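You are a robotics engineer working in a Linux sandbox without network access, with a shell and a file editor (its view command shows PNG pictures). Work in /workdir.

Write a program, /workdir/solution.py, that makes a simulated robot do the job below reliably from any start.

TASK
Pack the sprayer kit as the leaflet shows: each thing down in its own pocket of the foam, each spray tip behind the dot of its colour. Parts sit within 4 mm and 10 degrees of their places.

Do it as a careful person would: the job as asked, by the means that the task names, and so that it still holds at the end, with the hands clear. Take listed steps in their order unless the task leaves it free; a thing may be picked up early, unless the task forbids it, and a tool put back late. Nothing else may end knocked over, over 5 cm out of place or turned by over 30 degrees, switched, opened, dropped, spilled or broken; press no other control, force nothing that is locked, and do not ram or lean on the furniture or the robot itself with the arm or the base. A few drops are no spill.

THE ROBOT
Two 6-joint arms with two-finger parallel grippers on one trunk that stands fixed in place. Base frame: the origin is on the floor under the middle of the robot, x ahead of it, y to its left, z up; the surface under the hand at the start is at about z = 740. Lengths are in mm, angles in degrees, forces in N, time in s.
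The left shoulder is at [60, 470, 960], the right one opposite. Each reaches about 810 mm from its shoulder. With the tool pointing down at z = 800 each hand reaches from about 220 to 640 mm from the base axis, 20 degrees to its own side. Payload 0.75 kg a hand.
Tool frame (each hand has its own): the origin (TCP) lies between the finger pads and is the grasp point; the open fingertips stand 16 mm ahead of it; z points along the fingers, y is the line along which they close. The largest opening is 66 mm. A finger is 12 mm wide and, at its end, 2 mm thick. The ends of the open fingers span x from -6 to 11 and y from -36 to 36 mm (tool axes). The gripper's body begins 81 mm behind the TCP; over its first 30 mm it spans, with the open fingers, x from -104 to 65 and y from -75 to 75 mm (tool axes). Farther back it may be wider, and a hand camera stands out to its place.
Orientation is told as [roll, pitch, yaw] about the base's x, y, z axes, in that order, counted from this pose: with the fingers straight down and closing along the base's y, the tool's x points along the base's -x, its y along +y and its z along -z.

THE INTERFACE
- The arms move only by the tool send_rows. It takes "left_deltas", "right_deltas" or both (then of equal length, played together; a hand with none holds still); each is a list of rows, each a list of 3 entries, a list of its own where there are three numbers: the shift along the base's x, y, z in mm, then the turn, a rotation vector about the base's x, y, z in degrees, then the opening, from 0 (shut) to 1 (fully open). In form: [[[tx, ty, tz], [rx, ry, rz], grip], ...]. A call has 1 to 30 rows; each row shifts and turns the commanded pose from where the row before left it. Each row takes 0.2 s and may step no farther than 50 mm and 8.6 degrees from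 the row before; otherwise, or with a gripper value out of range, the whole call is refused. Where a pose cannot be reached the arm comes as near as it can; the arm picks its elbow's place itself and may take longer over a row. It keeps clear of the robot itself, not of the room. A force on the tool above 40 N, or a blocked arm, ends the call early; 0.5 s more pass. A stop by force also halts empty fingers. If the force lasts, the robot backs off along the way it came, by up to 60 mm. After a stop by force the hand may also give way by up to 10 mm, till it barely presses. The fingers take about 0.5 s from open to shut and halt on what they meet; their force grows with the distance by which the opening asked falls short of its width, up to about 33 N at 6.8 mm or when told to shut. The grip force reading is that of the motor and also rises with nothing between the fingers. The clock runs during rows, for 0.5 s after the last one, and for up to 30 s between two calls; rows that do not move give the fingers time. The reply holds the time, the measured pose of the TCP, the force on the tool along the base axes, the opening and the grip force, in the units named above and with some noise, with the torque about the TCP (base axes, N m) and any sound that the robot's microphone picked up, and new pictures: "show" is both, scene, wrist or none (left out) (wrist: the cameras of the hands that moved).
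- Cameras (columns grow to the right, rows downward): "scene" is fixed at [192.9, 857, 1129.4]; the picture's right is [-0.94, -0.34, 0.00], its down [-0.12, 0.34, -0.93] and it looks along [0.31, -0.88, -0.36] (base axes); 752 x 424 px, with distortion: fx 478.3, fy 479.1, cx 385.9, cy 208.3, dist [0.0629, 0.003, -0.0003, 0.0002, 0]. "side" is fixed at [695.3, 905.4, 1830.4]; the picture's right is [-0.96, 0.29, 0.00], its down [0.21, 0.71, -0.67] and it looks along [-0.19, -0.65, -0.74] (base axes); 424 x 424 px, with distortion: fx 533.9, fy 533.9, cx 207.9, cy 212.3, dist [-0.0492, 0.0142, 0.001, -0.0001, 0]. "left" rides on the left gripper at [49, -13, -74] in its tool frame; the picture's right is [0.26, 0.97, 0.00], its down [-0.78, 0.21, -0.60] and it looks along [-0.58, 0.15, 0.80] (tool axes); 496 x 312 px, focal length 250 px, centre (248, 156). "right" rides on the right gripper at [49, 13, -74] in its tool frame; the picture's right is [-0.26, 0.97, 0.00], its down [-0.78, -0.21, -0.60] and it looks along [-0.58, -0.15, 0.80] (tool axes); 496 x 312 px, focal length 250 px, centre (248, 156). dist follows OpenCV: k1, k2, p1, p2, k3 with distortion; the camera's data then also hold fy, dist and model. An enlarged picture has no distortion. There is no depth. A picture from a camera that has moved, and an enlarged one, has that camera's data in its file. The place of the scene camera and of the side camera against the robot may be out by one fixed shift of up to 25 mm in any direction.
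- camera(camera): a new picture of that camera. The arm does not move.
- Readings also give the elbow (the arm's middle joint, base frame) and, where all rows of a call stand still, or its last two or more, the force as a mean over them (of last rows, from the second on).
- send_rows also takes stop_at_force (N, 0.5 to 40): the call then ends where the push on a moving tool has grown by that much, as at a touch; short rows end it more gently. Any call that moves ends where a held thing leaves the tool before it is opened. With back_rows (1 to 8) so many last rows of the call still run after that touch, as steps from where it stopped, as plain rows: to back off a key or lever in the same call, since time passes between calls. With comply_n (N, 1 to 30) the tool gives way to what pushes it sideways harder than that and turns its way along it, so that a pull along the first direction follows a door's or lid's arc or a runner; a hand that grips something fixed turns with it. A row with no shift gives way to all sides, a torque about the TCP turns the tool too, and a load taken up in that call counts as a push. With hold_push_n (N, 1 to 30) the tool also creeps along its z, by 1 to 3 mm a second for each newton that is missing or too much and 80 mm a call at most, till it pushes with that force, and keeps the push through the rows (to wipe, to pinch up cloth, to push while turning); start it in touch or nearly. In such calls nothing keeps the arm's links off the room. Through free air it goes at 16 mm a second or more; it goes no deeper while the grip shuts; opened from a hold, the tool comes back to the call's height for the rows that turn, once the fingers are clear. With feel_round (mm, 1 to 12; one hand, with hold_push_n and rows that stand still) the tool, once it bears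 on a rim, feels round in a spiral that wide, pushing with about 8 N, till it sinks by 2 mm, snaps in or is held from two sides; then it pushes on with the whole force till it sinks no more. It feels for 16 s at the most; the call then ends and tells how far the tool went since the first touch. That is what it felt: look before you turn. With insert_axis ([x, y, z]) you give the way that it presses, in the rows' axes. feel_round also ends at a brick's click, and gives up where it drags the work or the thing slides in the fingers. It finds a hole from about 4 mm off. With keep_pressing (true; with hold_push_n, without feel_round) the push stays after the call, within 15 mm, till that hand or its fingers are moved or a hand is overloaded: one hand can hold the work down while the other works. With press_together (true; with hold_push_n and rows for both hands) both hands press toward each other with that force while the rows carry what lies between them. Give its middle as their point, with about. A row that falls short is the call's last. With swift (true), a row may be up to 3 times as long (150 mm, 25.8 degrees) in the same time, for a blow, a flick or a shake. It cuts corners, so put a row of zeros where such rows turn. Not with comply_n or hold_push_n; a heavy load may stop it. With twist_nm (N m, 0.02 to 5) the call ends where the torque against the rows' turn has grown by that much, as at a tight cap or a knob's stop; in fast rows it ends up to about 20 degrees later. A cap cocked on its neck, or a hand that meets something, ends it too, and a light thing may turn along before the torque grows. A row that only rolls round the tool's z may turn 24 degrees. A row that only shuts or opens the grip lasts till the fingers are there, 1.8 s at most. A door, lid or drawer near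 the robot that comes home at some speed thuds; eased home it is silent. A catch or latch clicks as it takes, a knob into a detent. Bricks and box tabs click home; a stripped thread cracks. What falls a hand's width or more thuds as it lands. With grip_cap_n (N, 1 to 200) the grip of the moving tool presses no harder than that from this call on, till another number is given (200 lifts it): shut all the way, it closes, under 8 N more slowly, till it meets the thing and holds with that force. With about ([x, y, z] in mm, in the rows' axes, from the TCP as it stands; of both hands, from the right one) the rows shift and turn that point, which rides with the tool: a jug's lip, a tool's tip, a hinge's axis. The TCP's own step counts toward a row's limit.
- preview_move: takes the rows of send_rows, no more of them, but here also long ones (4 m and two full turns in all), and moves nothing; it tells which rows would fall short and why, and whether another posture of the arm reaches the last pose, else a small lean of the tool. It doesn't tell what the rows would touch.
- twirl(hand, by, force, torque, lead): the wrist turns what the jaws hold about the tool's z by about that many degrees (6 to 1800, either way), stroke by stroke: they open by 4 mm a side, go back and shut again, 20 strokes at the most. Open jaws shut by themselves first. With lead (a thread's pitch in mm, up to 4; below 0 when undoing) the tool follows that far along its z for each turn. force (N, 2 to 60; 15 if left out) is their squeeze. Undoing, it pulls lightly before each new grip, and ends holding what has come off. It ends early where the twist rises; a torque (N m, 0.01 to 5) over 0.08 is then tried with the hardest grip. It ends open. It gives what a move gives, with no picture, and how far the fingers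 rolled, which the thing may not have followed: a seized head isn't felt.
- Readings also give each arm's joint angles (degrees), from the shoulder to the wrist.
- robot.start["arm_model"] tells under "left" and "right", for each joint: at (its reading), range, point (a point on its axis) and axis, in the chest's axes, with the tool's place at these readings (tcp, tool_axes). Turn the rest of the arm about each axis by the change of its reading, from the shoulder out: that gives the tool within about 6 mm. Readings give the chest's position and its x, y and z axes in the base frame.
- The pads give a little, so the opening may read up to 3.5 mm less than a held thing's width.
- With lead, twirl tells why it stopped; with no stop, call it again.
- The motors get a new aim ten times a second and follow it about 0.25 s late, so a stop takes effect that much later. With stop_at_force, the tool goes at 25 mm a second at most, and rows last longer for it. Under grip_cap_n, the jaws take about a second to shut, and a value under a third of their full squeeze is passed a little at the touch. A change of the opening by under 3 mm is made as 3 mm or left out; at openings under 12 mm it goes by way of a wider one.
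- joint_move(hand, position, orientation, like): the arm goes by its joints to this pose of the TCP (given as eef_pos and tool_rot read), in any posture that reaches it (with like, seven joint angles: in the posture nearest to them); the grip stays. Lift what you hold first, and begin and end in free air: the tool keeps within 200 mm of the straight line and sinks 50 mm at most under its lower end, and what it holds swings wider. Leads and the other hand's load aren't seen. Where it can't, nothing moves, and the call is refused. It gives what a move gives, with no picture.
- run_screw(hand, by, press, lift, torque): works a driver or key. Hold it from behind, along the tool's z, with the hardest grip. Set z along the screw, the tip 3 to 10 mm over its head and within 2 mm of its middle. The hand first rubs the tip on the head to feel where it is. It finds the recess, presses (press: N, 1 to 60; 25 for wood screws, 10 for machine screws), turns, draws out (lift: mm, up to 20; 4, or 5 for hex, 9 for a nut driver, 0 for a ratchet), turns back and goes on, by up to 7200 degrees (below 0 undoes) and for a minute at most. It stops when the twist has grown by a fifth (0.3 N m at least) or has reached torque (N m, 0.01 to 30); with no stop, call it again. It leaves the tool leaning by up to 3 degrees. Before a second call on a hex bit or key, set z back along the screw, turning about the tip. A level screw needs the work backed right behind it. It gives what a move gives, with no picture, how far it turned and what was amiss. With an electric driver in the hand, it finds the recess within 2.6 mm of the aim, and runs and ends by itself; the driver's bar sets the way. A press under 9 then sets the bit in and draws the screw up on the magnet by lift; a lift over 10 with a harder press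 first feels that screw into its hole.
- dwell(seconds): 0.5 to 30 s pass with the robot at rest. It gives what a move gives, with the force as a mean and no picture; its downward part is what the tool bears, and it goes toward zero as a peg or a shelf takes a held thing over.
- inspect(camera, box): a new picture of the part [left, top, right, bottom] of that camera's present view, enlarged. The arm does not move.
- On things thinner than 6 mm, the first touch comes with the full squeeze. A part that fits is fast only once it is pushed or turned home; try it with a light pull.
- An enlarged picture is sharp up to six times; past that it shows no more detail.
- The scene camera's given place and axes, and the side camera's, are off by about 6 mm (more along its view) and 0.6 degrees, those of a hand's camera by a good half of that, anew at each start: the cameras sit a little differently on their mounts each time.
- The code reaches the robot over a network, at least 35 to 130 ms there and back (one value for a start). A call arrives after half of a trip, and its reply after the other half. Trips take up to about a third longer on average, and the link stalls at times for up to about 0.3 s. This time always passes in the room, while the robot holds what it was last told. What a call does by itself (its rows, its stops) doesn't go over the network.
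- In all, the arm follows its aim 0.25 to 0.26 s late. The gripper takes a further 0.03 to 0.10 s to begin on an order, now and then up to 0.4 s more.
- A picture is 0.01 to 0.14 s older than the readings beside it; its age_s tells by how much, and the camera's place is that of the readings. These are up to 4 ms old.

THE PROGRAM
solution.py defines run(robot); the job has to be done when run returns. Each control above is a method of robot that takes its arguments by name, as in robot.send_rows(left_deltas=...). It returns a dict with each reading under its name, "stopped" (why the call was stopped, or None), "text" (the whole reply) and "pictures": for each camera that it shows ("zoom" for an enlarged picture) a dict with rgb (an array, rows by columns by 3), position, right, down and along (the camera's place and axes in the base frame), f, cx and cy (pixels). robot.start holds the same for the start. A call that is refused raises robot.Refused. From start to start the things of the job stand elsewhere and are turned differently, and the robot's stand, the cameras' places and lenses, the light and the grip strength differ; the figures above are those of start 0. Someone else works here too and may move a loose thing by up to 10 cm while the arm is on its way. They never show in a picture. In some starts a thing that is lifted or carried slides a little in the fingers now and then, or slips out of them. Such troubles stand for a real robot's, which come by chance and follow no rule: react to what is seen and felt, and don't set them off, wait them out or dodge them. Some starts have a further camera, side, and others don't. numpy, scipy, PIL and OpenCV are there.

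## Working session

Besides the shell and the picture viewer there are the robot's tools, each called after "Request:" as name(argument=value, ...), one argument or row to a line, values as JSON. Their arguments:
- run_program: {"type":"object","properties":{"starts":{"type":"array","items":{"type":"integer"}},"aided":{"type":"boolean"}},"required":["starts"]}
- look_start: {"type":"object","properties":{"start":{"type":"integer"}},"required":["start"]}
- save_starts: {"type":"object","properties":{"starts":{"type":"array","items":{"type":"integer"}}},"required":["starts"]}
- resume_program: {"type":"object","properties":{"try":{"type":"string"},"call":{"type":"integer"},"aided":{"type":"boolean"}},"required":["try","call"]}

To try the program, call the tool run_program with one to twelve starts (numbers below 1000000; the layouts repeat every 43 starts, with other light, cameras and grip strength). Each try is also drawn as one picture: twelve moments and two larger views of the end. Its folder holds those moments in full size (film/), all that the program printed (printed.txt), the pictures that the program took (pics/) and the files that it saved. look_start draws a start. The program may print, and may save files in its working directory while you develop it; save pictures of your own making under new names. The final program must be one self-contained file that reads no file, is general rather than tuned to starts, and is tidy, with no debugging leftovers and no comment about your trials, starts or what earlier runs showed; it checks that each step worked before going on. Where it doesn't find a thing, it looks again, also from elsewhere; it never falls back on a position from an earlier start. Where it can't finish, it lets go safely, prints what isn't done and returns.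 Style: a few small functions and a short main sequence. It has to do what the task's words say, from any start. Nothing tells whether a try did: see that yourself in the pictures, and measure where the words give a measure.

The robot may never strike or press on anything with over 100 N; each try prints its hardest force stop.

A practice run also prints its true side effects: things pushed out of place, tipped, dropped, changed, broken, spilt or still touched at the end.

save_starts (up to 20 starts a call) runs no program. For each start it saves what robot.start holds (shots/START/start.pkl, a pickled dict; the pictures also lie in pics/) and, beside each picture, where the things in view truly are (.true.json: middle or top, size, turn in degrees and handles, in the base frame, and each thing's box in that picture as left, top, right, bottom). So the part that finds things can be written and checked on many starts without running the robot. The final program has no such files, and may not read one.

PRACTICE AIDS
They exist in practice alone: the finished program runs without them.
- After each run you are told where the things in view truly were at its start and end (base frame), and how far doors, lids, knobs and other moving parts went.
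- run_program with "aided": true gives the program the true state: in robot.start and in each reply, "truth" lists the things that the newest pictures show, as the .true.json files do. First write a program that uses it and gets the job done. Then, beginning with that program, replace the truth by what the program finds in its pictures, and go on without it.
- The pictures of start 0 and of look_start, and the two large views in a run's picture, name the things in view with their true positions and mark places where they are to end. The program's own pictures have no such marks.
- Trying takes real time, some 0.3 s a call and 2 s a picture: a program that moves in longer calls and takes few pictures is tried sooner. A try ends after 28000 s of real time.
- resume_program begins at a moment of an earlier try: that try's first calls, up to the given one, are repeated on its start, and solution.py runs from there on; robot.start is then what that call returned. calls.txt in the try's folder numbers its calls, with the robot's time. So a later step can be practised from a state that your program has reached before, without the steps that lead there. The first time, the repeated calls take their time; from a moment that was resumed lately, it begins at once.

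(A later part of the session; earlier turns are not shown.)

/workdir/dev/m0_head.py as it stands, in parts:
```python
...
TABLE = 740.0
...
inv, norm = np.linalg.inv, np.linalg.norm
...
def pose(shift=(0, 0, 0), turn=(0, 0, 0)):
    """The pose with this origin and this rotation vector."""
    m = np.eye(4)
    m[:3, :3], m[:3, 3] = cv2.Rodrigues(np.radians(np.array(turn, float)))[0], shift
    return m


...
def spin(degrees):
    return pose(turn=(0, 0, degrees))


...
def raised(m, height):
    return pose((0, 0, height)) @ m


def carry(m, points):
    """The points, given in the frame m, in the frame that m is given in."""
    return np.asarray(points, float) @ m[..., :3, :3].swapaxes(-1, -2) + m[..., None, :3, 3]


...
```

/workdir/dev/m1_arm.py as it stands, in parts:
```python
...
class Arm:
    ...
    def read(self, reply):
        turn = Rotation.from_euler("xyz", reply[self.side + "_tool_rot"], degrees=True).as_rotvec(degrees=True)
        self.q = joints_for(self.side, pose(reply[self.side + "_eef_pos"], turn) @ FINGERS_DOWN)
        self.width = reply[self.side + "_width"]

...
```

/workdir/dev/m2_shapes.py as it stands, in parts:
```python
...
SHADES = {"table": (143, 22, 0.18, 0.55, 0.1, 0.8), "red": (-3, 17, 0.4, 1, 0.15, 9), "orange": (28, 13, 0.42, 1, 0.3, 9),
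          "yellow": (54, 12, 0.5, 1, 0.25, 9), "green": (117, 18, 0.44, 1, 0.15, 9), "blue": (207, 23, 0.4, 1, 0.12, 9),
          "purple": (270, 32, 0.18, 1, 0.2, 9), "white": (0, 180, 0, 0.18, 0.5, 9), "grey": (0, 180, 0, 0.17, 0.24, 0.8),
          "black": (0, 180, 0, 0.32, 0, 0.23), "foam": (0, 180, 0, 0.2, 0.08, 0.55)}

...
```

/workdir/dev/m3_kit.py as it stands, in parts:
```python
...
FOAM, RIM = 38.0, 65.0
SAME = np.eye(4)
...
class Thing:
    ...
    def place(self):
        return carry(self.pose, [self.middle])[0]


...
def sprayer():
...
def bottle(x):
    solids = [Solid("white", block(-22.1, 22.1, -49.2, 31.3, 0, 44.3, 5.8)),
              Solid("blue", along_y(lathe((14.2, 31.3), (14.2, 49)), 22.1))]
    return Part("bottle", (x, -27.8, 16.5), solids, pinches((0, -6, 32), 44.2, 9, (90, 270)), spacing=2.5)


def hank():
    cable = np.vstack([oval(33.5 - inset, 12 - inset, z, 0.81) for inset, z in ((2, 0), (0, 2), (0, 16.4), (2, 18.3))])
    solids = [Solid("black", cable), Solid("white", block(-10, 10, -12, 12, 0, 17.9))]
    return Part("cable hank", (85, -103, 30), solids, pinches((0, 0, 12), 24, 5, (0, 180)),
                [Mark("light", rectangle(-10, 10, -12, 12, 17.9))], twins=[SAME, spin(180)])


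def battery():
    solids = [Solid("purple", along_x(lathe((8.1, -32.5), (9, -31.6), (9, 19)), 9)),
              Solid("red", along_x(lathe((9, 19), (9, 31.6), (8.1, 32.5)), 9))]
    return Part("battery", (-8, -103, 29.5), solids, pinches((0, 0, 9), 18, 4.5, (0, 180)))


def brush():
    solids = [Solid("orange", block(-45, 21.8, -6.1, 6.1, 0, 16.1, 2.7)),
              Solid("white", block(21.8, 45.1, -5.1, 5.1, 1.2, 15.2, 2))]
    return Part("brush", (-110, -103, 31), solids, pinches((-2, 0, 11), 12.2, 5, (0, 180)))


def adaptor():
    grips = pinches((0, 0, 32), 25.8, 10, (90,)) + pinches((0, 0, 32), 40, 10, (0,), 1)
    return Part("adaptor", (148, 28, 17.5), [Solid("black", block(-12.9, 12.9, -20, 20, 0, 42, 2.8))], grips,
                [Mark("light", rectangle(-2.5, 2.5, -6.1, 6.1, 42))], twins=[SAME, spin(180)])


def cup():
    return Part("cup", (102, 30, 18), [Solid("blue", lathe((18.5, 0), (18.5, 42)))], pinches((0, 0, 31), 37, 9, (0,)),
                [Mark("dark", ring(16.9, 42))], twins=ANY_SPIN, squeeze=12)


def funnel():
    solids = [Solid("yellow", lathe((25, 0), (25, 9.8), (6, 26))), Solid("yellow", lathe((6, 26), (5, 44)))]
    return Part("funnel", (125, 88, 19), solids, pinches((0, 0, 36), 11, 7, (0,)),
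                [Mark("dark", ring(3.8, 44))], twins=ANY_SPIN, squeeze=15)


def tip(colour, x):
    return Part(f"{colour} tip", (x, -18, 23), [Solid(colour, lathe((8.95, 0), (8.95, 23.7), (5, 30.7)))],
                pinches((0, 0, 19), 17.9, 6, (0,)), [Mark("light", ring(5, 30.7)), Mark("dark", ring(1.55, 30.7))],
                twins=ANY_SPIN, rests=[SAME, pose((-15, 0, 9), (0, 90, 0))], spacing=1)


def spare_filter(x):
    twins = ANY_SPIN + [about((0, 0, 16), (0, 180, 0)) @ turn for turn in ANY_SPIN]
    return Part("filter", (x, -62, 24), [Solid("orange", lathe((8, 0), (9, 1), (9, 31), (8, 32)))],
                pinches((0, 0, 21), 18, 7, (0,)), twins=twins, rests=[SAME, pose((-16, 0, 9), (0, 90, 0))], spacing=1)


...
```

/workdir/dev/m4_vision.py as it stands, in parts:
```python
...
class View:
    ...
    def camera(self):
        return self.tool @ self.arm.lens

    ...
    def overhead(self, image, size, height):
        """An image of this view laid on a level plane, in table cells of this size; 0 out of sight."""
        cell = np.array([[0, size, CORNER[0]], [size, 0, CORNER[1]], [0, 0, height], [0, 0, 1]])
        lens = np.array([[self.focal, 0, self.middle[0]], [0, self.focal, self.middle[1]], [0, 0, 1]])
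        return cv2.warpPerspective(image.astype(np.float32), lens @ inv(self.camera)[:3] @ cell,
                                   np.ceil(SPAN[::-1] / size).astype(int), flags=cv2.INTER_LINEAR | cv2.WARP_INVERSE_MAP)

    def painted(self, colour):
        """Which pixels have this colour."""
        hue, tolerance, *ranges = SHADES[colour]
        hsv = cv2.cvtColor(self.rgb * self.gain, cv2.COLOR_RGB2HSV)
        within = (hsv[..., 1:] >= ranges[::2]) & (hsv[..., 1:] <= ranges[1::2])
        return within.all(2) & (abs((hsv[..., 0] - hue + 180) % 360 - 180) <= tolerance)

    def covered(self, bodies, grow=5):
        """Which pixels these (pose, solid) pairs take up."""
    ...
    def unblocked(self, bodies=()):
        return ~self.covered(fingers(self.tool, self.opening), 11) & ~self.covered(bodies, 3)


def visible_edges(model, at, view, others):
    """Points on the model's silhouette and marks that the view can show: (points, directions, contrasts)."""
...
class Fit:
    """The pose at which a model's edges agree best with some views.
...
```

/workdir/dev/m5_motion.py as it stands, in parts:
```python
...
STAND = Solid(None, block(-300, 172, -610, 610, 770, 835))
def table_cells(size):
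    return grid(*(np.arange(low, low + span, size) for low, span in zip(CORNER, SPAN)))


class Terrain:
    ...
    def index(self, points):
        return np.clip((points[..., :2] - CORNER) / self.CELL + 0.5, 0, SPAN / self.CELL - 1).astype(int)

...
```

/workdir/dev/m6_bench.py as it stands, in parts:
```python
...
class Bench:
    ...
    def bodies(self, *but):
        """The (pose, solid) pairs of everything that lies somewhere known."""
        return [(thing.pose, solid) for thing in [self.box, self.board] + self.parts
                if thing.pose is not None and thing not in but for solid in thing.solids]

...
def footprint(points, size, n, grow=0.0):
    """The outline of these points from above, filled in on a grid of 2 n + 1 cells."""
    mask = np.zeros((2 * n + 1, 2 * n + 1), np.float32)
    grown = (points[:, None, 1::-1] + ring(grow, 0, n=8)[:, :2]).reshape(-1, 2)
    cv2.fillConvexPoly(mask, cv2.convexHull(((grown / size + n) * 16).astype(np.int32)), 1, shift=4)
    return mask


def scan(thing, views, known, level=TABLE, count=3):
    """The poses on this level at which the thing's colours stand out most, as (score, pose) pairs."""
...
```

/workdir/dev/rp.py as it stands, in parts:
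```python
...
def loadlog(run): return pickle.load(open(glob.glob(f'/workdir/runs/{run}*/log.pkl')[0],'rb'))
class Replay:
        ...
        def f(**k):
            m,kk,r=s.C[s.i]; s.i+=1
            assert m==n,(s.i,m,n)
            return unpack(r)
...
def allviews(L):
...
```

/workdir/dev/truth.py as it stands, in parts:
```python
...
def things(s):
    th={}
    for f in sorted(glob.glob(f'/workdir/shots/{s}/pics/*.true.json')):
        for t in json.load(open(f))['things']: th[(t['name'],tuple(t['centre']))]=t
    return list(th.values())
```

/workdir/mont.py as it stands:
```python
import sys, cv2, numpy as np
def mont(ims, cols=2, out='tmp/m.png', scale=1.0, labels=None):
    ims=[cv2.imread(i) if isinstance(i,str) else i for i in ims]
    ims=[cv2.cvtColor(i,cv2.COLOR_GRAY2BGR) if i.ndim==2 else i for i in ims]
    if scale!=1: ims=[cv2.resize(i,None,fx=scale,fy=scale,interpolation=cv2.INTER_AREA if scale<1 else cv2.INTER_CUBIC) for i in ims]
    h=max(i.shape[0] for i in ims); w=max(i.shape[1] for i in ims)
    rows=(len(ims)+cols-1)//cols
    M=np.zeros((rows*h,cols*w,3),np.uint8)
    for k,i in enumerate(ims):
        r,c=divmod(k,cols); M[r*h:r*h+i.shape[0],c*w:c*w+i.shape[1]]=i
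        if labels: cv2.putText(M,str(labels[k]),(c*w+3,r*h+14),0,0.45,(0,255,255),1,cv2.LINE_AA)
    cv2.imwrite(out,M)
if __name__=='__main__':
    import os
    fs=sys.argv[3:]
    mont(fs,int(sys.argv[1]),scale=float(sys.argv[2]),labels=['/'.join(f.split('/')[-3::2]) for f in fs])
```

```bash
cd /workdir && cat dev/m5_motion.py dev/m6_bench.py dev/x1.py dev/log.py dev/rp.py dev/truth.py
```

```text
# ---------------------------------------------------------------- moving among things

CORNER, SPAN = np.array([0.0, -850.0]), np.array([900.0, 1700.0])
WALL = 1500.0
STAND = Solid(None, block(-300, 172, -610, 610, 770, 835))


def table_cells(size):
    return grid(*(np.arange(low, low + span, size) for low, span in zip(CORNER, SPAN)))


class Terrain:
    """The height of everything over the table, in three layers that keep more and more distance."""

    CELL = 2.0

    def __init__(self, clutter, bodies):
        cells = table_cells(self.CELL)
        top = cv2.resize(clutter.astype(np.float32), cells.shape[1::-1], interpolation=cv2.INTER_NEAREST)
        for place, solid in bodies + [(SAME, STAND)]:
            corners = self.index(carry(place, solid.points))
            patch = tuple(slice(low, high + 1) for low, high in zip(corners.min(0), corners.max(0)))
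            under = np.c_[cells[patch].reshape(-1, 2), np.zeros(top[patch].size)]
            sky = carry(inv(place), [under.mean(0) + 1e6 * UP])[0]
            heights = 1e6 * (1 - solid.entry(sky, carry(inv(place), under)))
            top[patch] = np.maximum(top[patch], heights.reshape(top[patch].shape))
        self.layers = np.dstack([top] + [cv2.dilate(top, cv2.getStructuringElement(cv2.MORPH_ELLIPSE, (n, n))) + lift
                                         for n, lift in ((5, 0), (15, 10))])

    def index(self, points):
        return np.clip((points[..., :2] - CORNER) / self.CELL + 0.5, 0, SPAN / self.CELL - 1).astype(int)

    def depth(self, points):
        """How deep the deepest of each set of points lies in each layer."""
        at = self.index(points)
        return np.maximum(self.layers[at[..., 0], at[..., 1]] - points[..., 2:], 0).max(-2)

    def cost(self, tools, opening):
        """Large where the hand would hit something, small where it would come near."""
        tips = np.vstack([carry(place, FINGER_SKIN) for place, _ in fingers(SAME, opening)])
        return self.depth(carry(tools, tips)) @ [20, 0.5, 0] + self.depth(carry(tools, HAND_SKIN)) @ [0, 20, 0.5]


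def pose_costs(arm, tools, terrain, opening):
    """The cost of holding each of these tool poses."""
    costs = arm.strain(tools)
    costs[costs < 1000] += terrain.cost(tools[costs < 1000], opening)
    return costs


def travel(arm, tool, terrain):
    """Go to a pose in free air, in an arch over what lies between."""
    target, shares = arm.joints(tool), np.linspace(0.02, 0.98, 30)
    if arm.strain(tool) >= 1000:
        raise Trouble(f"the {arm.side} arm cannot reach that far")

    def risk(arch):
        tools = np.array([arm.tool_at(q) for q in joint_path(arm.q, target, arch, shares)])
        tips = np.vstack([carry(place, FINGER_SKIN) for place, _ in fingers(SAME, arm.width)])
        points = np.vstack([tips, HAND_SKIN] + ([carry(arm.load.held, arm.load.skin)] if arm.load else []))
        return (terrain.depth(carry(tools, points) - 5 * UP) @ [10, 3, 1]).sum() + arch

    arm.step(target, min((0, 3, 6, 10, 16, 24, 34), key=risk))


VIEWS = np.array([spin(yaw) @ pose(turn=(0, 180 - tilt, 0)) @ spin(roll)
                  for tilt, yaw in [(0, 0)] + list(itertools.product((14, 28, 42), range(0, 360, 30)))
                  for roll in range(0, 360, 30)])


def viewpoints(arm, target, distance, terrain):
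    """Tool poses from which the camera has the target between the fingertips, with their costs."""
    tools = pose(target) @ VIEWS @ pose((0, 0, -distance), (-9, 0, 0)) @ inv(arm.lens)
    return tools, pose_costs(arm, tools, terrain, OPEN) + 30 * (1 + VIEWS[:, 2, 2])


# ---------------------------------------------------------------- looking over the table

class Bench:
    """The arms and all that is known about the things on the table.

    clutter is the height of whatever has no model: walls, the leaflet, cartons. It starts out cautious."""

    def __init__(self, robot):
        self.robot, self.arms = robot, [Arm(robot, side) for side in SHOULDER]
        self.box, self.board, self.parts = kit_box(), board(), []
        near = (abs(table_cells(10)) <= [740, 560]).all(2)
        self.clutter = np.where(near, TABLE + 280, WALL)

    def bodies(self, *but):
        """The (pose, solid) pairs of everything that lies somewhere known."""
        return [(thing.pose, solid) for thing in [self.box, self.board] + self.parts
                if thing.pose is not None and thing not in but for solid in thing.solids]

    def terrain(self, *but):
        return Terrain(self.clutter, self.bodies(*but))


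def snap(arm):
    return View(arm, arm.robot.camera(camera=arm.side)["pictures"][arm.side])


def park_pose(arm):
    return pose((280, 0.9 * SHOULDER[arm.side][1], 1090)) @ FINGERS_DOWN


def take_turn(bench, arm):
    """Get the other arm out of this one's way."""
    for other in bench.arms:
        if other is not arm and norm((other.tool - park_pose(other))[:3, 3]) > 80:
            travel(other, park_pose(other), bench.terrain())


def look_at(bench, arm, target, distance):
    """A picture of this place, from as nearly above as is convenient."""
    take_turn(bench, arm)
    terrain = bench.terrain()
    tools, costs = viewpoints(arm, target, distance, terrain)
    costs += 0.03 * np.nan_to_num(abs(arm.joints(tools) - arm.q).max(1))
    travel(arm, tools[costs.argmin()], terrain)
    return snap(arm)


def survey(bench, distance):
    """Overlapping pictures of all that the arms can reach."""
    route = [(x, y) for x, ys in ((250, (590, 420, 250, 80)), (620, (80, 250, 420, 590)), (440, (590, 420, 250, 60)))
             for y in ys]
    return [look_at(bench, arm, (x, y * np.sign(SHOULDER[arm.side][1]), TABLE), distance)
            for arm in bench.arms for x, y in route]


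def map_clutter(bench, views):
    """Lower the clutter to the lowest line of sight that ends on the table or on a known thing."""
    heights, free = TABLE + np.arange(5, 300, 10), False
    for view in views:
        clear = (view.painted("table") | view.covered(bench.bodies(), 9)) & view.unblocked()
        clear = cv2.morphologyEx(clear.astype(np.uint8), cv2.MORPH_OPEN, np.ones((5, 5)))
        free = free | np.dstack([view.overhead(clear, 10, z) > 0.9 for z in heights])
    top = np.where(free.any(2), heights[free.argmax(2)], WALL)
    low = top < TABLE + 80
    before_table = ~np.maximum.accumulate(low, 0) & low.any(0)
    top = cv2.dilate(np.where(low | before_table, TABLE, top), np.ones((3, 3)))
    bench.clutter = np.minimum(bench.clutter, top)


def footprint(points, size, n, grow=0.0):
    """The outline of these points from above, filled in on a grid of 2 n + 1 cells."""
    mask = np.zeros((2 * n + 1, 2 * n + 1), np.float32)
    grown = (points[:, None, 1::-1] + ring(grow, 0, n=8)[:, :2]).reshape(-1, 2)
    cv2.fillConvexPoly(mask, cv2.convexHull(((grown / size + n) * 16).astype(np.int32)), 1, shift=4)
    return mask


def scan(thing, views, known, level=TABLE, count=3):
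    """The poses on this level at which the thing's colours stand out most, as (score, pose) pairs."""
    size = max(2.5, thing.radius / 20)
    cells, n = table_cells(size), int((thing.radius + 12) / size) + 4
    solids, clear = [solid for solid in thing.solids if solid.colour], [view.unblocked(known) for view in views]

    @functools.cache
    def evidence(colour, height):
        sums = sum(view.overhead(np.dstack([view.painted(colour) & ok, ok]), size, level + height)
                   for view, ok in zip(views, clear))
        return sums[..., 0] / (sums[..., 1] + 0.3)

    scores, lies = [], [spin(yaw) @ rest for rest in thing.rests for yaw in np.arange(0, 360, 90 * size / thing.radius)]
    for lie in lies:
        shapes = [carry(lie, solid.points) for solid in solids]
        inner, outer = (np.max([footprint(p, size, n, grow) for p in shapes], 0) for grow in (5, 5 + 3 * size))
        kernels = {}
        for solid, points in zip(solids, shapes):
            key = solid.colour, round(float(points[:, 2].mean()) / 8) * 8
            kernels[key] = np.maximum(kernels.get(key, 0), footprint(points, size, n))
        scores.append(np.mean([cv2.filter2D(evidence(*key), -1, inside / inside.sum() - (outer - inner) / (outer - inner).sum())
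                               for key, inside in kernels.items()], 0))
    best, which, found = np.max(scores, 0), np.argmax(scores, 0), []
    for _ in range(count):
        at = np.unravel_index(best.argmax(), best.shape)
        found.append((best[at], pose((*cells[at], level)) @ lies[which[at]]))
        best[norm(cells - cells[at], axis=2) < 0.7 * thing.radius] = -1
    return found


# ---------------------------------------------------------------- the box, and calibration on it

def calibrate(bench, sightings):
    """Find the arms' errors and the box's pose that explain all (view, fit) pairs."""
    spread = np.r_[([4] * 6 + [4, 4, 8] + [0.5] * 3 + [2.5] * 3 + [0.5] * 2) * 2, 100, 100, 20]
    floor = np.diag(np.square([0.25] * 3 + [0.08] * 3))
    weights = [inv(np.linalg.cholesky(inv(fit.certainty) + floor)) for _, fit in sightings]
    start = bench.box.pose

    def misfit(x):
        for arm, errors in zip(bench.arms, x[:-3].reshape(2, -1)):
            arm.set_errors(errors)
        bench.box.pose = start @ pose((x[-3], x[-2], 0), (0, 0, x[-1]))
        errors = np.array([inv(bench.box.pose) @ view.camera @ fit.seen for view, fit in sightings])
        errors = np.c_[errors[:, :3, 3], turn_of(errors)]
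        return np.array([w @ error for w, error in zip(weights, errors)])

    x, trust = np.zeros(len(spread)), np.ones((len(sightings), 1))
    for _ in range(4):
        x = least_squares(lambda x: np.r_[(misfit(x) * trust).ravel(), x / spread], x, x_scale=spread, max_nfev=4).x
        trust = 1 / np.hypot(1, norm(misfit(x), axis=1, keepdims=True) / 5)
    return misfit(x)


def fit_box(bench, guess, view, reaches, slack=(30, 30, 30, 5, 5, 6)):
    fit = Fit(bench.box, guess, [view], slack, reaches, bench.bodies(bench.box), axes=guess, pivot=guess[:3, 3])
    fit.seen = inv(view.camera) @ fit.pose
    return fit


def sight_box(bench, view, guess):
    """A good fit of the box around a guess that may be some centimetres out, or None."""
    for dx, dy in sorted(itertools.product((0, -15, 15, -30, 30), repeat=2), key=norm):
        fit = fit_box(bench, guess @ pose((dx, dy, 0)), view, (12, 8, 5, 3, 2))
        if fit.quality > 0.8 and fit.count > 150:
            return fit
    return None


def find_box(bench, views):
    """Set the box's pose from a survey; gives the sightings of it."""
    for _, rough in scan(bench.box, views, [(SAME, STAND)]):
        nearest = sorted(views, key=lambda view: -len(visible_edges(bench.box, rough, view, ())[0]))
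        for view, guess in itertools.product(nearest[:4], (rough, rough @ spin(180))):
            if sight_box(bench, view, guess):
                bench.box.pose = guess
                return add_sightings(bench, [view] + [other for other in nearest[:8] if other is not view], [])
    return []


def add_sightings(bench, views, sightings):
    for view in views:
        fit = sight_box(bench, view, bench.box.pose)
        if fit:
            sightings.append((view, fit))
            calibrate(bench, sightings)
    return sightings


def study_box(bench, arm):
    """Pictures of the box from postures that differ as much as they can."""
    take_turn(bench, arm)
    terrain = bench.terrain()
    options = [viewpoints(arm, carry(bench.box.pose, [(x, 0, FOAM)])[0], distance, terrain)
               for x in (-70, 0, 70) for distance in (190, 270)]
    tools, costs = map(np.concatenate, zip(*options))
    costs += terrain.cost(raised(tools, -35), OPEN)
    joints = arm.joints(tools[costs < costs.min() + 14])
    apart = np.full(len(joints), 1e3)
    for _ in range(8):
        q = joints[apart.argmax()]
        apart = np.minimum(apart, norm((joints - q) * [2, 1.5, 1, 1, 1, 0.5], axis=1))
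        travel(arm, arm.tool_at(q), terrain)
        yield snap(arm)


def run(robot):
    bench = Bench(robot)
    for arm in bench.arms:
        arm.jump(arm.joints(park_pose(arm)))
    note("survey")
    views = survey(bench, 420)
    sightings = find_box(bench, views)
    print([v.arm.side[0] for v, f in sightings])
    map_clutter(bench, views)
    note("study")
    for arm in bench.arms[::-1]:
        add_sightings(bench, study_box(bench, arm), sightings)
    r = calibrate(bench, sightings)
    print(len(sightings), "rms", r.std().round(2), "box", bench.box.pose[:2, 3], turn_of(bench.box.pose)[2])
    note("cal", [(a.offsets, a.lens, a.foot) for a in bench.arms], bench.box.pose)


# ---- development only
import pickle as _pk, time as _tm, traceback as _tb
_L = []
def note(tag, *x): _L.append(("note", tag, x))
def _pack(r):
    r = dict(r)
    if r.get("pictures"): r["pictures"] = {k: {**p, "rgb": cv2.imencode(".png", p["rgb"])[1]} for k, p in r["pictures"].items()}
    return r
class _Log:
    def __init__(s, robot): s.r = robot; s.start = robot.start; s.Refused = robot.Refused; _L.append(("start", {}, _pack(robot.start)))
    def __getattr__(s, n):
        def f(**k):
            r = getattr(s.r, n)(**k); _L.append((n, k, _pack(r))); return r
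        return f
_run = run
def run(robot):
    np.set_printoptions(precision=1, suppress=True, linewidth=170); t = _tm.process_time()
    try: _run(_Log(robot))
    except Exception: print(_tb.format_exc())
    finally:
        if type(robot).__name__ != "Replay": _pk.dump(_L, open("log.pkl", "wb"))
        print("cpu %.0f s, %d calls" % (_tm.process_time() - t, sum(l[0] != "note" for l in _L)))
"load logs; replay"
import sys,glob,pickle,cv2,numpy as np,os,time
sys.path.insert(0,'/workdir'); sys.path.insert(0,'/workdir/dev')
from mont import mont
np.set_printoptions(precision=2,suppress=True,linewidth=170)
for f in sorted(glob.glob('/workdir/dev/m[0-9]_*.py')): exec(compile(open(f).read(),f,'exec'))
def note(*a): pass
def unpack(r):
    if isinstance(r,dict) and r.get('pictures'): r={**r,'pictures':{k:{**p,'rgb':cv2.imdecode(p['rgb'],1)} for k,p in r['pictures'].items()}}
    return r
def loadlog(run): return pickle.load(open(glob.glob(f'/workdir/runs/{run}*/log.pkl')[0],'rb'))
class Replay:
    replay=True
    class Refused(Exception): pass
    def __init__(s,L): s.start=unpack(L[0][2]); s.C=[l for l in L[1:] if l[0]!='note']; s.i=0
    def __getattr__(s,n):
        def f(**k):
            m,kk,r=s.C[s.i]; s.i+=1
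            assert m==n,(s.i,m,n)
            return unpack(r)
        return f
def allviews(L):
    "bench with the final calibration, and every picture as (index in log, last note, View)"
    b=Bench(Replay(L)); arms={a.side:a for a in b.arms}; V=[]; tag=None
    for i,(n,k,r) in enumerate(L[1:],1):
        if n=='note':
            tag=(k,r)
            if k=='cal':
                for a,o in zip(b.arms,r[0]): a.offsets,a.lens,a.foot=o
                b.box.pose=r[1]
        elif n in('camera','inspect'):
            p=unpack(r)['pictures']; v=View(arms[k['camera']],p.get('zoom') or p[k['camera']]); v.tag=tag; v.i=i; V.append(v)
        elif 'left_width' in r or 'right_width' in r:
            for a in b.arms:
                if a.side+'_width' in r: a.read(r)
    return b,V
def bgr(v): return v.rgb[...,::-1].clip(0,255).astype(np.uint8).copy()
def draw(model,at,v,others=(),im=None,col=(255,0,255)):
    im=bgr(v) if im is None else im; pts,_,_=visible_edges(model,at,v,others)
    for q in v.project(carry(inv(v.camera)@at,pts)): cv2.circle(im,tuple((q*16).astype(int)),12,col,-1,cv2.LINE_AA,4)
    return im
import json,glob,numpy as np
def things(s):
    th={}
    for f in sorted(glob.glob(f'/workdir/shots/{s}/pics/*.true.json')):
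        for t in json.load(open(f))['things']: th[(t['name'],tuple(t['centre']))]=t
    return list(th.values())
```

```bash
cd /workdir && ls runs | tail -30; ls start0 start0/pics; ls tmp | head -50; python3 -c "
import sys; sys.path.insert(0,'dev')
from truth import things
for t in things(0): print(t)
"
```

```text
003_start0
004_start2
005_start1
005_start2
005_start5
006_start3
007_start0
008_start0
009_start0
010_start0
011_start0
012_start0
013_start0
014_start0
014_start7
015_start0
016_start0
017_start0
018_start0
019_start16
019_start3
019_start4
019_start5
019_start8
020_start13
020_start15
020_start2
020_start5
020_start7
020_start8
start0:
pics

start0/pics:
000_left.json
000_left.png
000_right.json
000_right.png
000_scene.json
000_scene.png
000_side.json
000_side.png
a.png
b1.py
b2.py
b3.py
box.pkl
c1.py
cal4.pkl
cal_005_start1.pkl
cal_005_start2.pkl
cal_005_start5.pkl
d1.py
dq_005_start1_left.pkl
dq_005_start1_right.pkl
dq_005_start2_left.pkl
dq_005_start2_right.pkl
dq_005_start5_left.pkl
dq_005_start5_right.pkl
f1.py
f2.py
g1.py
left.png
m.png
m2.png
old_005_start1.pkl
old_005_start2.pkl
old_006.pkl
p1.py
right.png
spr.pkl
{'name': 'kit box', 'centre': [547.0, -60.0, 772.0], 'size': [358.0, 268.0, 64.0], 'yaw': -93.0, 'tilt': 0, 'foot_top_z': [740.0, 804.0], 'box': [101, 155, 226, 286]}
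{'name': 'cordless sprayer', 'centre': [619.0, 277.0, 764.0], 'size': [222.0, 185.0, 54.0], 'yaw': -92.0, 'tilt': 3, 'foot_top_z': [733.0, 796.0], 'box': [116, 288, 212, 388]}
{'name': 'refill bottle', 'centre': [559.0, 225.0, 762.0], 'size': [44.0, 98.0, 44.0], 'yaw': -91.0, 'tilt': 0, 'foot_top_z': [740.0, 784.0], 'box': [161, 289, 205, 320]}
{'name': 'refill bottle', 'centre': [437.0, 178.0, 762.0], 'size': [44.0, 98.0, 44.0], 'yaw': -94.0, 'tilt': 0, 'foot_top_z': [740.0, 784.0], 'box': [206, 263, 248, 291]}
{'name': 'cleaning brush', 'centre': [414.0, 431.0, 748.0], 'size': [90.0, 12.0, 16.0], 'yaw': -43.0, 'tilt': 0, 'foot_top_z': [740.0, 756.0], 'box': [252, 360, 293, 383]}
{'name': 'spare battery', 'centre': [616.0, -283.0, 749.0], 'size': [65.0, 18.0, 18.0], 'yaw': -21.0, 'tilt': 0, 'foot_top_z': [740.0, 758.0]}
{'name': 'banded cable hank', 'centre': [427.0, 291.0, 749.0], 'size': [68.0, 24.0, 18.0], 'yaw': 113.0, 'tilt': 0, 'foot_top_z': [740.0, 758.0], 'box': [235, 306, 256, 331]}
{'name': 'small funnel', 'centre': [686.0, -536.0, 762.0], 'size': [50.0, 50.0, 44.0], 'yaw': 39.0, 'tilt': 0, 'foot_top_z': [740.0, 784.0], 'box': [78, 114, 94, 132]}
{'name': 'dosing cup', 'centre': [581.0, -620.0, 761.0], 'size': [37.0, 37.0, 42.0], 'yaw': 8.0, 'tilt': 0, 'foot_top_z': [740.0, 782.0], 'box': [107, 92, 120, 109]}
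{'name': 'charging adaptor', 'centre': [602.0, -446.0, 761.0], 'size': [26.0, 40.0, 42.0], 'yaw': 17.0, 'tilt': 0, 'foot_top_z': [740.0, 782.0], 'box': [109, 124, 123, 143]}
{'name': 'spray tip', 'centre': [515.0, -412.0, 755.0], 'size': [18.0, 18.0, 31.0], 'yaw': -61.0, 'tilt': 0, 'foot_top_z': [740.0, 771.0], 'box': [142, 131, 149, 142]}
{'name': 'spray tip', 'centre': [510.0, -362.0, 755.0], 'size': [18.0, 18.0, 31.0], 'yaw': -106.0, 'tilt': 0, 'foot_top_z': [740.0, 771.0], 'box': [147, 141, 154, 151]}
{'name': 'spray tip', 'centre': [547.0, -291.0, 755.0], 'size': [18.0, 18.0, 31.0], 'yaw': 32.0, 'tilt': 0, 'foot_top_z': [740.0, 771.0], 'box': [140, 158, 146, 163]}
{'name': 'spare filter', 'centre': [354.0, -545.0, 756.0], 'size': [18.0, 18.0, 32.0], 'yaw': 91.0, 'tilt': 0, 'foot_top_z': [740.0, 772.0], 'box': [182, 98, 187, 109]}
{'name': 'spare filter', 'centre': [613.0, -373.0, 756.0], 'size': [18.0, 18.0, 32.0], 'yaw': -116.0, 'tilt': 0, 'foot_top_z': [740.0, 772.0], 'box': [113, 144, 120, 156]}
{'name': 'kitting board', 'centre': [428.0, -410.0, 746.0], 'size': [220.0, 105.0, 13.0], 'yaw': -90.0, 'tilt': 0, 'foot_top_z': [740.0, 753.0], 'box': [149, 110, 198, 160]}
```

View /workdir/start0/pics/000_scene.png

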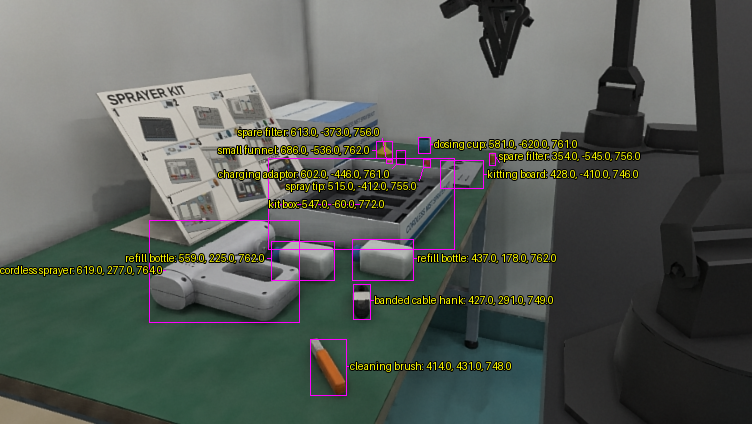

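View /workdir/start0/pics/000_side.png

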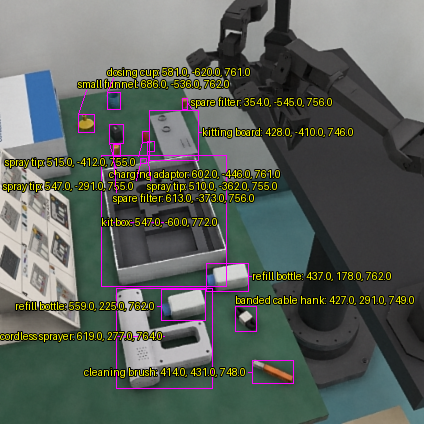

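```bash
cd /workdir && python3 - <<'E'
import re
p='dev/m2_shapes.py'; s=open(p).read()
s=s.replace('"black": (0, 180, 0, 0.32, 0, 0.23)','"black": (0, 180, 0, 0.22, 0, 0.36)').replace('"blue": (207, 23, 0.4, 1, 0.12, 9)','"blue": (207, 25, 0.3, 1, 0.12, 9)')
open(p,'w').write(s)
E
cat > dev/m7_find.py <<'E'


# ---------------------------------------------------------------- finding the parts

def level_at(bench, point):
    """The height of what a part lies on here."""
    for thing, top in ((bench.board, 8), (bench.box, FOAM)):
        if thing.pose is not None and (abs(carry(inv(thing.pose), [point])[0]) < thing.points.max(0))[:2].all():
            return TABLE + top
    return TABLE


def coverage(thing, at, views, others):
    """The share of the thing's visible pixels that have one of its colours, and their number."""
    right = count = 0
    for view in views:
        depth = norm(at[:3, 3] - view.camera[:3, 3])
        nearer = [(p, s) for p, s in others if norm(carry(p, s.points) - view.camera[:3, 3], axis=1).min() < depth]
        mask = view.covered([(at, solid) for solid in thing.solids], 1) & view.unblocked(nearer)
        right += np.any([view.painted(colour) for colour in {s.colour for s in thing.solids}], 0)[mask].sum()
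        count += mask.sum()
    return right / max(count, 1), count


def find(bench, thing, views):
    """Set the thing's pose to the best that these views offer, if that is good enough."""
    others, found = bench.bodies(thing), []
    for score, rough in scan(thing, views, bench.bodies(thing, bench.board) + [(SAME, STAND)]):
        rough = raised(rough, level_at(bench, rough[:3, 3]) - TABLE)
        nearest = sorted(views, key=lambda v: -len(visible_edges(thing, rough, v, others)[0])
                         / norm(v.camera[:3, 3] - rough[:3, 3]))[:4]
        fit = Fit(thing, rough, nearest, (10, 10, 0.1, 0.1, 0.1, 10), (10, 6, 4, 3), others)
        found.append((score, fit.quality, coverage(thing, fit.pose, nearest, others)[0], fit.pose))
    return found
E
cat > tmp/f1.py <<'E'
exec(open('/workdir/dev/rp.py').read())
from truth import things
for s in map(int,sys.argv[1:]):
    L=loadlog(f'020_start{s}'); b,V=allviews(L); sv=[v for v in V if v.tag[0]=='survey']
    T=things(s); t0=time.process_time()
    b.parts=[sprayer(),bottle(-12),bottle(50),brush(),battery(),hank(),funnel(),cup(),adaptor(),spare_filter(105),spare_filter(145),tip('red',94),tip('green',124),tip('grey',154)]
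    print('start',s)
    for p in [b.board]+b.parts:
        F=find(b,p,sv); F.sort(key=lambda f:-f[0]*f[1]*f[2]); p.pose=F[0][3]
        key=p.name.split()[-1]
        tt=min([t for t in T if key in t['name']],key=lambda t:norm(np.array(t['centre'][:2])-p.place[:2]))
        print('%-11s'%p.name,'err',(p.place-tt['centre']).round(1),'yaw %4.0f'%((np.degrees(np.arctan2(p.pose[1,0],p.pose[0,0]))-tt['yaw']+180)%360-180),'tilt',tt['tilt'],'%.0f'%np.degrees(np.arccos(p.pose[2,2].clip(-1,1))),' | '.join('%.2f %.2f %.2f'%f[:3] for f in F))
    print('cpu',time.process_time()-t0)
E
python3 tmp/f1.py 8 5 15
```

```text
start 8
board       err [-1.3 -4.3 -2. ] yaw  179 tilt 0 0 0.88 0.98 0.99 | 0.42 0.60 0.74 | 0.56 0.07 0.82
sprayer     err [ 7.6 -6.   0.3] yaw   -1 tilt 3 3 0.79 0.90 0.89 | 0.52 0.08 0.01 | 0.54 0.16 0.00
bottle      err [ 5.5 -4.1  0.2] yaw   -1 tilt 0 0 0.84 0.94 0.90 | 0.79 0.99 0.91 | 0.62 0.33 0.67
bottle      err [ 5.7 -5.6  0.2] yaw   -0 tilt 0 0 0.79 0.99 0.91 | 0.44 0.20 0.28 | 0.44 0.16 0.27
brush       err [ 9.3 -3.6  0.1] yaw   -1 tilt 0 0 0.71 0.91 0.85 | 0.52 0.33 0.40 | 0.43 0.35 0.37
battery     err [-4.  -4.7  0. ] yaw    0 tilt 0 0 0.68 0.97 0.84 | 0.41 0.30 0.23 | 0.42 0.25 0.22
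cable hank  err [ 7.6 -4.9  0.1] yaw   -0 tilt 0 0 0.63 0.89 0.86 | 0.33 0.29 0.48 | 0.35 0.27 0.00
funnel      err [-3.6 -7.9  0. ] yaw  153 tilt 0 0 0.85 0.93 0.96 | 0.37 0.16 0.58 | 0.30 0.15 0.45
cup         err [-0.1 -8.2  0. ] yaw  114 tilt 0 0 0.72 0.96 0.86 | 0.34 0.18 0.52 | 0.33 0.18 0.52
adaptor     err [-2.6 -5.5 -0. ] yaw  180 tilt 0 0 0.68 0.94 0.73 | 0.53 0.49 0.59 | 0.44 0.26 0.65
filter      err [-4. -5.  0.] yaw  -36 tilt 0 0 0.74 0.91 0.75 | 0.83 0.75 0.69 | 0.47 0.73 0.56
filter      err [ 0. -3.  7.] yaw  115 tilt 90 0 0.83 0.75 0.69 | 0.47 0.73 0.56 | 0.37 0.57 0.53
red tip     err [-1.1 -5.9  0.4] yaw  112 tilt 0 0 0.84 0.93 0.73 | 0.37 0.52 0.48 | 0.42 0.46 0.47
green tip   err [-1.5 -7.5  0.4] yaw   82 tilt 0 0 0.71 0.92 0.58 | 0.41 0.60 0.40 | 0.30 0.49 0.46
grey tip    err [ 0.  -5.9  0.4] yaw   83 tilt 0 0 0.87 0.82 0.76 | 0.57 0.43 0.93 | 0.63 0.32 0.98
cpu 26.417256244999997
start 5
board       err [-1.5  0.5 -2. ] yaw -180 tilt 0 0 0.84 0.96 0.92 | 0.43 0.64 0.97 | 0.39 0.12 0.99
sprayer     err [-5.   1.4  0.2] yaw    0 tilt 3 3 0.78 0.93 0.86 | 0.43 0.25 0.45 | 0.41 0.11 0.26
bottle      err [-5.2  0.3  0.2] yaw   -0 tilt 0 0 0.77 0.98 0.91 | 0.78 0.94 0.91 | 0.47 0.04 0.98
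bottle      err [-5.2  1.6  0.2] yaw    0 tilt 0 0 0.78 0.94 0.91 | 0.44 0.06 1.00 | 0.47 0.04 0.98
brush       err [-6.1  1.1  0.1] yaw    0 tilt 0 0 0.71 0.91 0.81 | 0.40 0.21 0.00 | 0.39 0.12 0.00
battery     err [-1.3  1.   0. ] yaw    0 tilt 0 0 0.56 0.92 0.88 | 0.39 0.29 0.23 | 0.39 0.27 0.20
cable hank  err [-5.2 -0.3  0.2] yaw -179 tilt 0 0 0.55 0.91 0.87 | 0.35 0.27 0.44 | 0.36 0.33 0.29
funnel      err [-2.   2.6  0. ] yaw   69 tilt 0 0 0.82 0.89 0.92 | 0.39 0.20 0.63 | 0.40 0.35 0.12
cup         err [-0.4  1.5  0. ] yaw   24 tilt 0 0 0.67 0.83 0.80 | 0.40 0.27 0.97 | 0.35 0.13 1.00
adaptor     err [-2.1  2.4  0. ] yaw  180 tilt 0 0 0.66 0.97 0.70 | 0.34 0.26 0.71 | 0.36 0.33 0.46
filter      err [-1.6  2.   0. ] yaw   11 tilt 0 0 0.71 0.91 0.69 | 0.58 0.95 0.48 | 0.35 0.39 0.38
filter      err [-3.2  0.   0. ] yaw  -33 tilt 0 0 0.58 0.95 0.48 | 0.28 0.65 0.18 | 0.24 0.26 0.30
red tip     err [-2.   1.5  0.4] yaw  147 tilt 0 0 0.79 0.93 0.69 | 0.40 0.47 0.44 | 0.33 0.51 0.49
green tip   err [-1.2  2.2  0.4] yaw  111 tilt 0 0 0.71 0.95 0.63 | 0.38 0.55 0.40 | 0.37 0.55 0.39
grey tip    err [-2.7  0.5  0.4] yaw   76 tilt 0 0 0.83 0.83 0.72 | 0.54 0.33 0.87 | 0.57 0.22 0.38
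cpu 24.502707014999995
start 15
board       err [ 4.2  3.1 -2. ] yaw -180 tilt 0 0 0.91 0.91 0.98 | 0.43 0.55 0.97 | 0.44 0.53 0.73
sprayer     err [5.3 2.8 0.2] yaw   -0 tilt 3 3 0.78 0.94 0.91 | 0.51 0.11 0.01 | 0.51 0.12 0.00
bottle      err [4.6 2.6 0.2] yaw   -0 tilt 0 0 0.70 1.00 0.95 | 0.72 1.00 0.92 | 0.44 0.19 0.69
bottle      err [4.6 2.8 0.2] yaw   -0 tilt 0 0 0.72 1.00 0.92 | 0.43 0.22 0.68 | 0.44 0.19 0.69
brush       err [4.  3.2 0.1] yaw   -0 tilt 0 0 0.76 0.89 0.87 | 0.53 0.34 0.42 | 0.48 0.38 0.39
battery     err [3.7 2.5 0. ] yaw   -0 tilt 0 0 0.69 0.93 0.86 | 0.41 0.37 0.17 | 0.40 0.27 0.23
cable hank  err [4.7 1.7 0.2] yaw   -0 tilt 0 0 0.63 0.80 0.88 | 0.33 0.30 0.44 | 0.35 0.25 0.31
funnel      err [4.7 1.9 0. ] yaw  -99 tilt 0 0 0.83 0.87 0.92 | 0.39 0.19 0.60 | 0.27 0.11 0.42
cup         err [4.8 2.5 0. ] yaw  165 tilt 0 0 0.70 0.82 0.79 | 0.42 0.13 1.00 | 0.36 0.21 0.60
adaptor     err [ 4.4  2.4 -0. ] yaw -180 tilt 0 0 0.65 0.96 0.83 | 0.58 0.31 0.63 | 0.37 0.29 0.47
filter      err [4.3 2.1 0. ] yaw -152 tilt 0 0 0.78 0.88 0.77 | 0.87 0.66 0.74 | 0.43 0.71 0.56
filter      err [4.6 3.4 7. ] yaw   42 tilt 90 0 0.87 0.66 0.74 | 0.43 0.71 0.56 | 0.38 0.50 0.53
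red tip     err [3.7 2.7 0.4] yaw  112 tilt 0 0 0.79 0.91 0.72 | 0.46 0.66 0.55 | 0.37 0.50 0.48
green tip   err [3.8 2.3 0.4] yaw   51 tilt 0 0 0.65 0.94 0.65 | 0.31 0.69 0.50 | 0.33 0.60 0.45
grey tip    err [4.4 2.3 0.4] yaw  143 tilt 0 0 0.85 0.87 0.82 | 0.55 0.52 0.57 | 0.61 0.25 0.69
cpu 23.084502469999997
```

```bash
cd /workdir && python3 - <<'E'
import sys; sys.path.insert(0,'dev')
from truth import things
for s in range(20):
    T=things(s)
    b=[t for t in T if 'board' in t['name']]
    print(s,len(T),[(t['name'],t['centre'],t['yaw'],t['tilt']) for t in T if t['tilt']>4], [(t['centre'],t['yaw']) for t in b], [(t['centre'],t['yaw']) for t in T if t['name']=='kit box'], [(t['centre'],t['yaw']) for t in T if 'sprayer' in t['name']])
E
```

```text
0 16 [] [([428.0, -410.0, 746.0], -90.0)] [([547.0, -60.0, 772.0], -93.0)] [([619.0, 277.0, 764.0], -92.0)]
1 16 [] [([265.0, -297.0, 746.0], -96.0)] [([423.0, 24.0, 772.0], -90.0)] [([453.0, 343.0, 764.0], -91.0)]
2 16 [] [([328.0, -460.0, 746.0], -90.0)] [([396.0, -131.0, 772.0], -88.0)] [([522.0, 246.0, 764.0], -103.0)]
3 16 [('spare filter', [245.0, -490.0, 749.0], -91.0, 90)] [([319.0, -429.0, 746.0], -90.0)] [([407.0, -79.0, 772.0], -85.0)] [([521.0, 282.0, 764.0], -93.0)]
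4 16 [] [([378.0, -410.0, 746.0], -90.0)] [([487.0, -28.0, 772.0], 2.0)] [([582.0, 291.0, 764.0], -84.0)]
5 16 [] [([340.0, -453.0, 746.0], -105.0)] [([483.0, -81.0, 772.0], -89.0)] [([568.0, 275.0, 764.0], -90.0)]
6 16 [('spare filter', [314.0, -311.0, 749.0], 97.0, 90)] [([391.0, -317.0, 746.0], -81.0)] [([454.0, 9.0, 772.0], -87.0)] [([567.0, 352.0, 764.0], -92.0)]
7 16 [] [([378.0, -310.0, 746.0], -90.0)] [([482.0, 4.0, 772.0], -94.0)] [([569.0, 343.0, 764.0], -97.0)]
8 16 [('spare filter', [202.0, -225.0, 749.0], -91.0, 90)] [([278.0, -310.0, 746.0], -90.0)] [([389.0, 19.0, 772.0], 82.0)] [([468.0, 355.0, 764.0], -90.0)]
9 16 [] [([328.0, -310.0, 746.0], -90.0)] [([445.0, -2.0, 772.0], -89.0)] [([523.0, 355.0, 764.0], -89.0)]
10 16 [] [([328.0, -360.0, 746.0], -90.0)] [([425.0, -27.0, 772.0], -89.0)] [([532.0, 334.0, 764.0], -109.0)]
11 16 [] [([378.0, -310.0, 746.0], -90.0)] [([511.0, 13.0, 772.0], -92.0)] [([558.0, 389.0, 764.0], -94.0)]
12 16 [] [([327.0, -366.0, 746.0], -91.0)] [([406.0, -39.0, 772.0], -97.0)] [([528.0, 315.0, 764.0], -82.0)]
13 16 [] [([417.0, -322.0, 746.0], -87.0)] [([542.0, -7.0, 772.0], -91.0)] [([611.0, 356.0, 764.0], -85.0)]
14 16 [] [([328.0, -460.0, 746.0], -90.0)] [([412.0, -122.0, 772.0], -92.0)] [([532.0, 243.0, 764.0], -88.0)]
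15 16 [('spare filter', [437.0, -178.0, 749.0], -6.0, 90)] [([440.0, -315.0, 746.0], -96.0)] [([547.0, 33.0, 772.0], 89.0)] [([609.0, 362.0, 764.0], -84.0)]
16 16 [] [([478.0, -410.0, 746.0], -90.0)] [([619.0, -82.0, 772.0], -87.0)] [([661.0, 301.0, 764.0], -103.0)]
17 16 [] [([328.0, -410.0, 746.0], -90.0)] [([457.0, -88.0, 772.0], -81.0)] [([515.0, 305.0, 764.0], -103.0)]
18 16 [] [([328.0, -460.0, 746.0], -90.0)] [([392.0, -147.0, 772.0], -89.0)] [([520.0, 236.0, 764.0], -96.0)]
19 16 [] [([368.0, -350.0, 746.0], -94.0)] [([496.0, 19.0, 772.0], -89.0)] [([577.0, 354.0, 764.0], -93.0)]
```

```bash
cd /workdir && python3 - <<'E'
p='dev/m6_bench.py'; s=open(p).read()
old=s[s.index('def scan('):s.index('# ---------------------------------------------------------------- the box, and calibration')]
new='''def scan(thing, views, known, level=TABLE):
    """The poses on this level at which the thing's colours stand out most, as (score, pose) pairs."""
    size = max(2.5, thing.radius / 20)
    cells, n = table_cells(size), int((thing.radius + 12) / size) + 4
    solids, clear = [solid for solid in thing.solids if solid.colour], [view.unblocked(known) for view in views]

    @functools.cache
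    def evidence(colour, height):
        sums = sum(view.overhead(np.dstack([view.painted(colour) & ok, ok]), size, level + height)
                   for view, ok in zip(views, clear))
        return sums[..., 0] / (sums[..., 1] + 0.3)

    def score(lie):
        shapes = [carry(lie, solid.points) for solid in solids]
        inner, outer = (np.max([footprint(p, size, n, grow) for p in shapes], 0) for grow in (5, 5 + 3 * size))
        around, insides = (outer - inner) / (outer - inner).sum(), {}
        for solid, points in zip(solids, shapes):
            key = solid.colour, round(float(points[:, 2].mean()) / 8) * 8
            insides[key] = np.maximum(insides.get(key, 0), footprint(points, size, n))
        return np.mean([cv2.filter2D(evidence(*key), -1, inside / inside.sum() - around)
                        for key, inside in insides.items()], 0)

    for rest in thing.rests:
        lies = [spin(yaw) @ rest for yaw in np.arange(0, 360, 90 * size / thing.radius)]
        scores = np.array([score(lie) for lie in lies])
        best = scores.max(0)
        for _ in range(3):
            at = np.unravel_index(best.argmax(), best.shape)
            yield best[at], pose((*cells[at], level)) @ lies[scores[:, at[0], at[1]].argmax()]
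            best[norm(cells - cells[at], axis=2) < 0.7 * thing.radius] = -1


'''
s=s.replace(old,new); open(p,'w').write(s)
E
python3 tmp/f1.py 8 15 2>&1 | grep -E "start|filter|tip|cpu"
```

```text
start 8
filter      err [-4. -5.  0.] yaw  -36 tilt 0 0 0.74 0.91 0.75 | 0.83 0.75 0.69 | 0.61 0.87 0.57 | 0.47 0.73 0.56 | 0.25 0.91 0.74 | 0.51 0.35 0.45
filter      err [ 0. -3.  7.] yaw  115 tilt 90 0 0.83 0.75 0.69 | 0.61 0.87 0.57 | 0.47 0.73 0.56 | 0.37 0.57 0.53 | 0.17 0.75 0.69 | 0.19 0.53 0.58
red tip     err [-1.1 -5.9  0.4] yaw  112 tilt 0 0 0.84 0.93 0.73 | 0.26 0.93 0.73 | 0.23 0.94 0.75 | 0.56 0.39 0.47 | 0.45 0.37 0.55 | 0.37 0.43 0.45
green tip   err [-1.5 -7.5  0.4] yaw   82 tilt 0 0 0.71 0.92 0.58 | 0.51 0.60 0.40 | 0.28 0.76 0.55 | 0.22 0.93 0.58 | 0.39 0.45 0.50 | 0.30 0.49 0.46
grey tip    err [ 0.  -5.9  0.4] yaw   83 tilt 0 0 0.87 0.82 0.76 | 0.57 0.43 0.93 | 0.63 0.32 0.98 | 0.53 0.35 0.77 | 0.56 0.29 0.70 | 0.52 0.25 0.75
cpu 25.307119195
start 15
filter      err [4.3 2.1 0. ] yaw -152 tilt 0 0 0.78 0.88 0.77 | 0.87 0.66 0.74 | 0.63 0.90 0.60 | 0.26 0.91 0.76 | 0.43 0.71 0.56 | 0.52 0.49 0.58
filter      err [4.6 3.4 7. ] yaw   42 tilt 90 0 0.87 0.66 0.74 | 0.63 0.90 0.60 | 0.43 0.71 0.56 | 0.38 0.50 0.53 | 0.22 0.57 0.59 | 0.22 0.50 0.17
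red tip     err [3.7 2.7 0.4] yaw  112 tilt 0 0 0.79 0.91 0.72 | 0.29 0.91 0.73 | 0.55 0.59 0.56 | 0.24 0.91 0.73 | 0.38 0.44 0.50 | 0.35 0.48 0.47
green tip   err [3.8 2.3 0.4] yaw   51 tilt 0 0 0.65 0.94 0.65 | 0.27 0.95 0.65 | 0.46 0.69 0.50 | 0.19 0.94 0.65 | 0.32 0.60 0.45 | 0.36 0.44 0.45
grey tip    err [4.4 2.3 0.4] yaw  143 tilt 0 0 0.85 0.87 0.82 | 0.55 0.44 0.92 | 0.60 0.48 0.57 | 0.55 0.52 0.57 | 0.55 0.32 0.83 | 0.61 0.25 0.69
cpu 24.401501721
```

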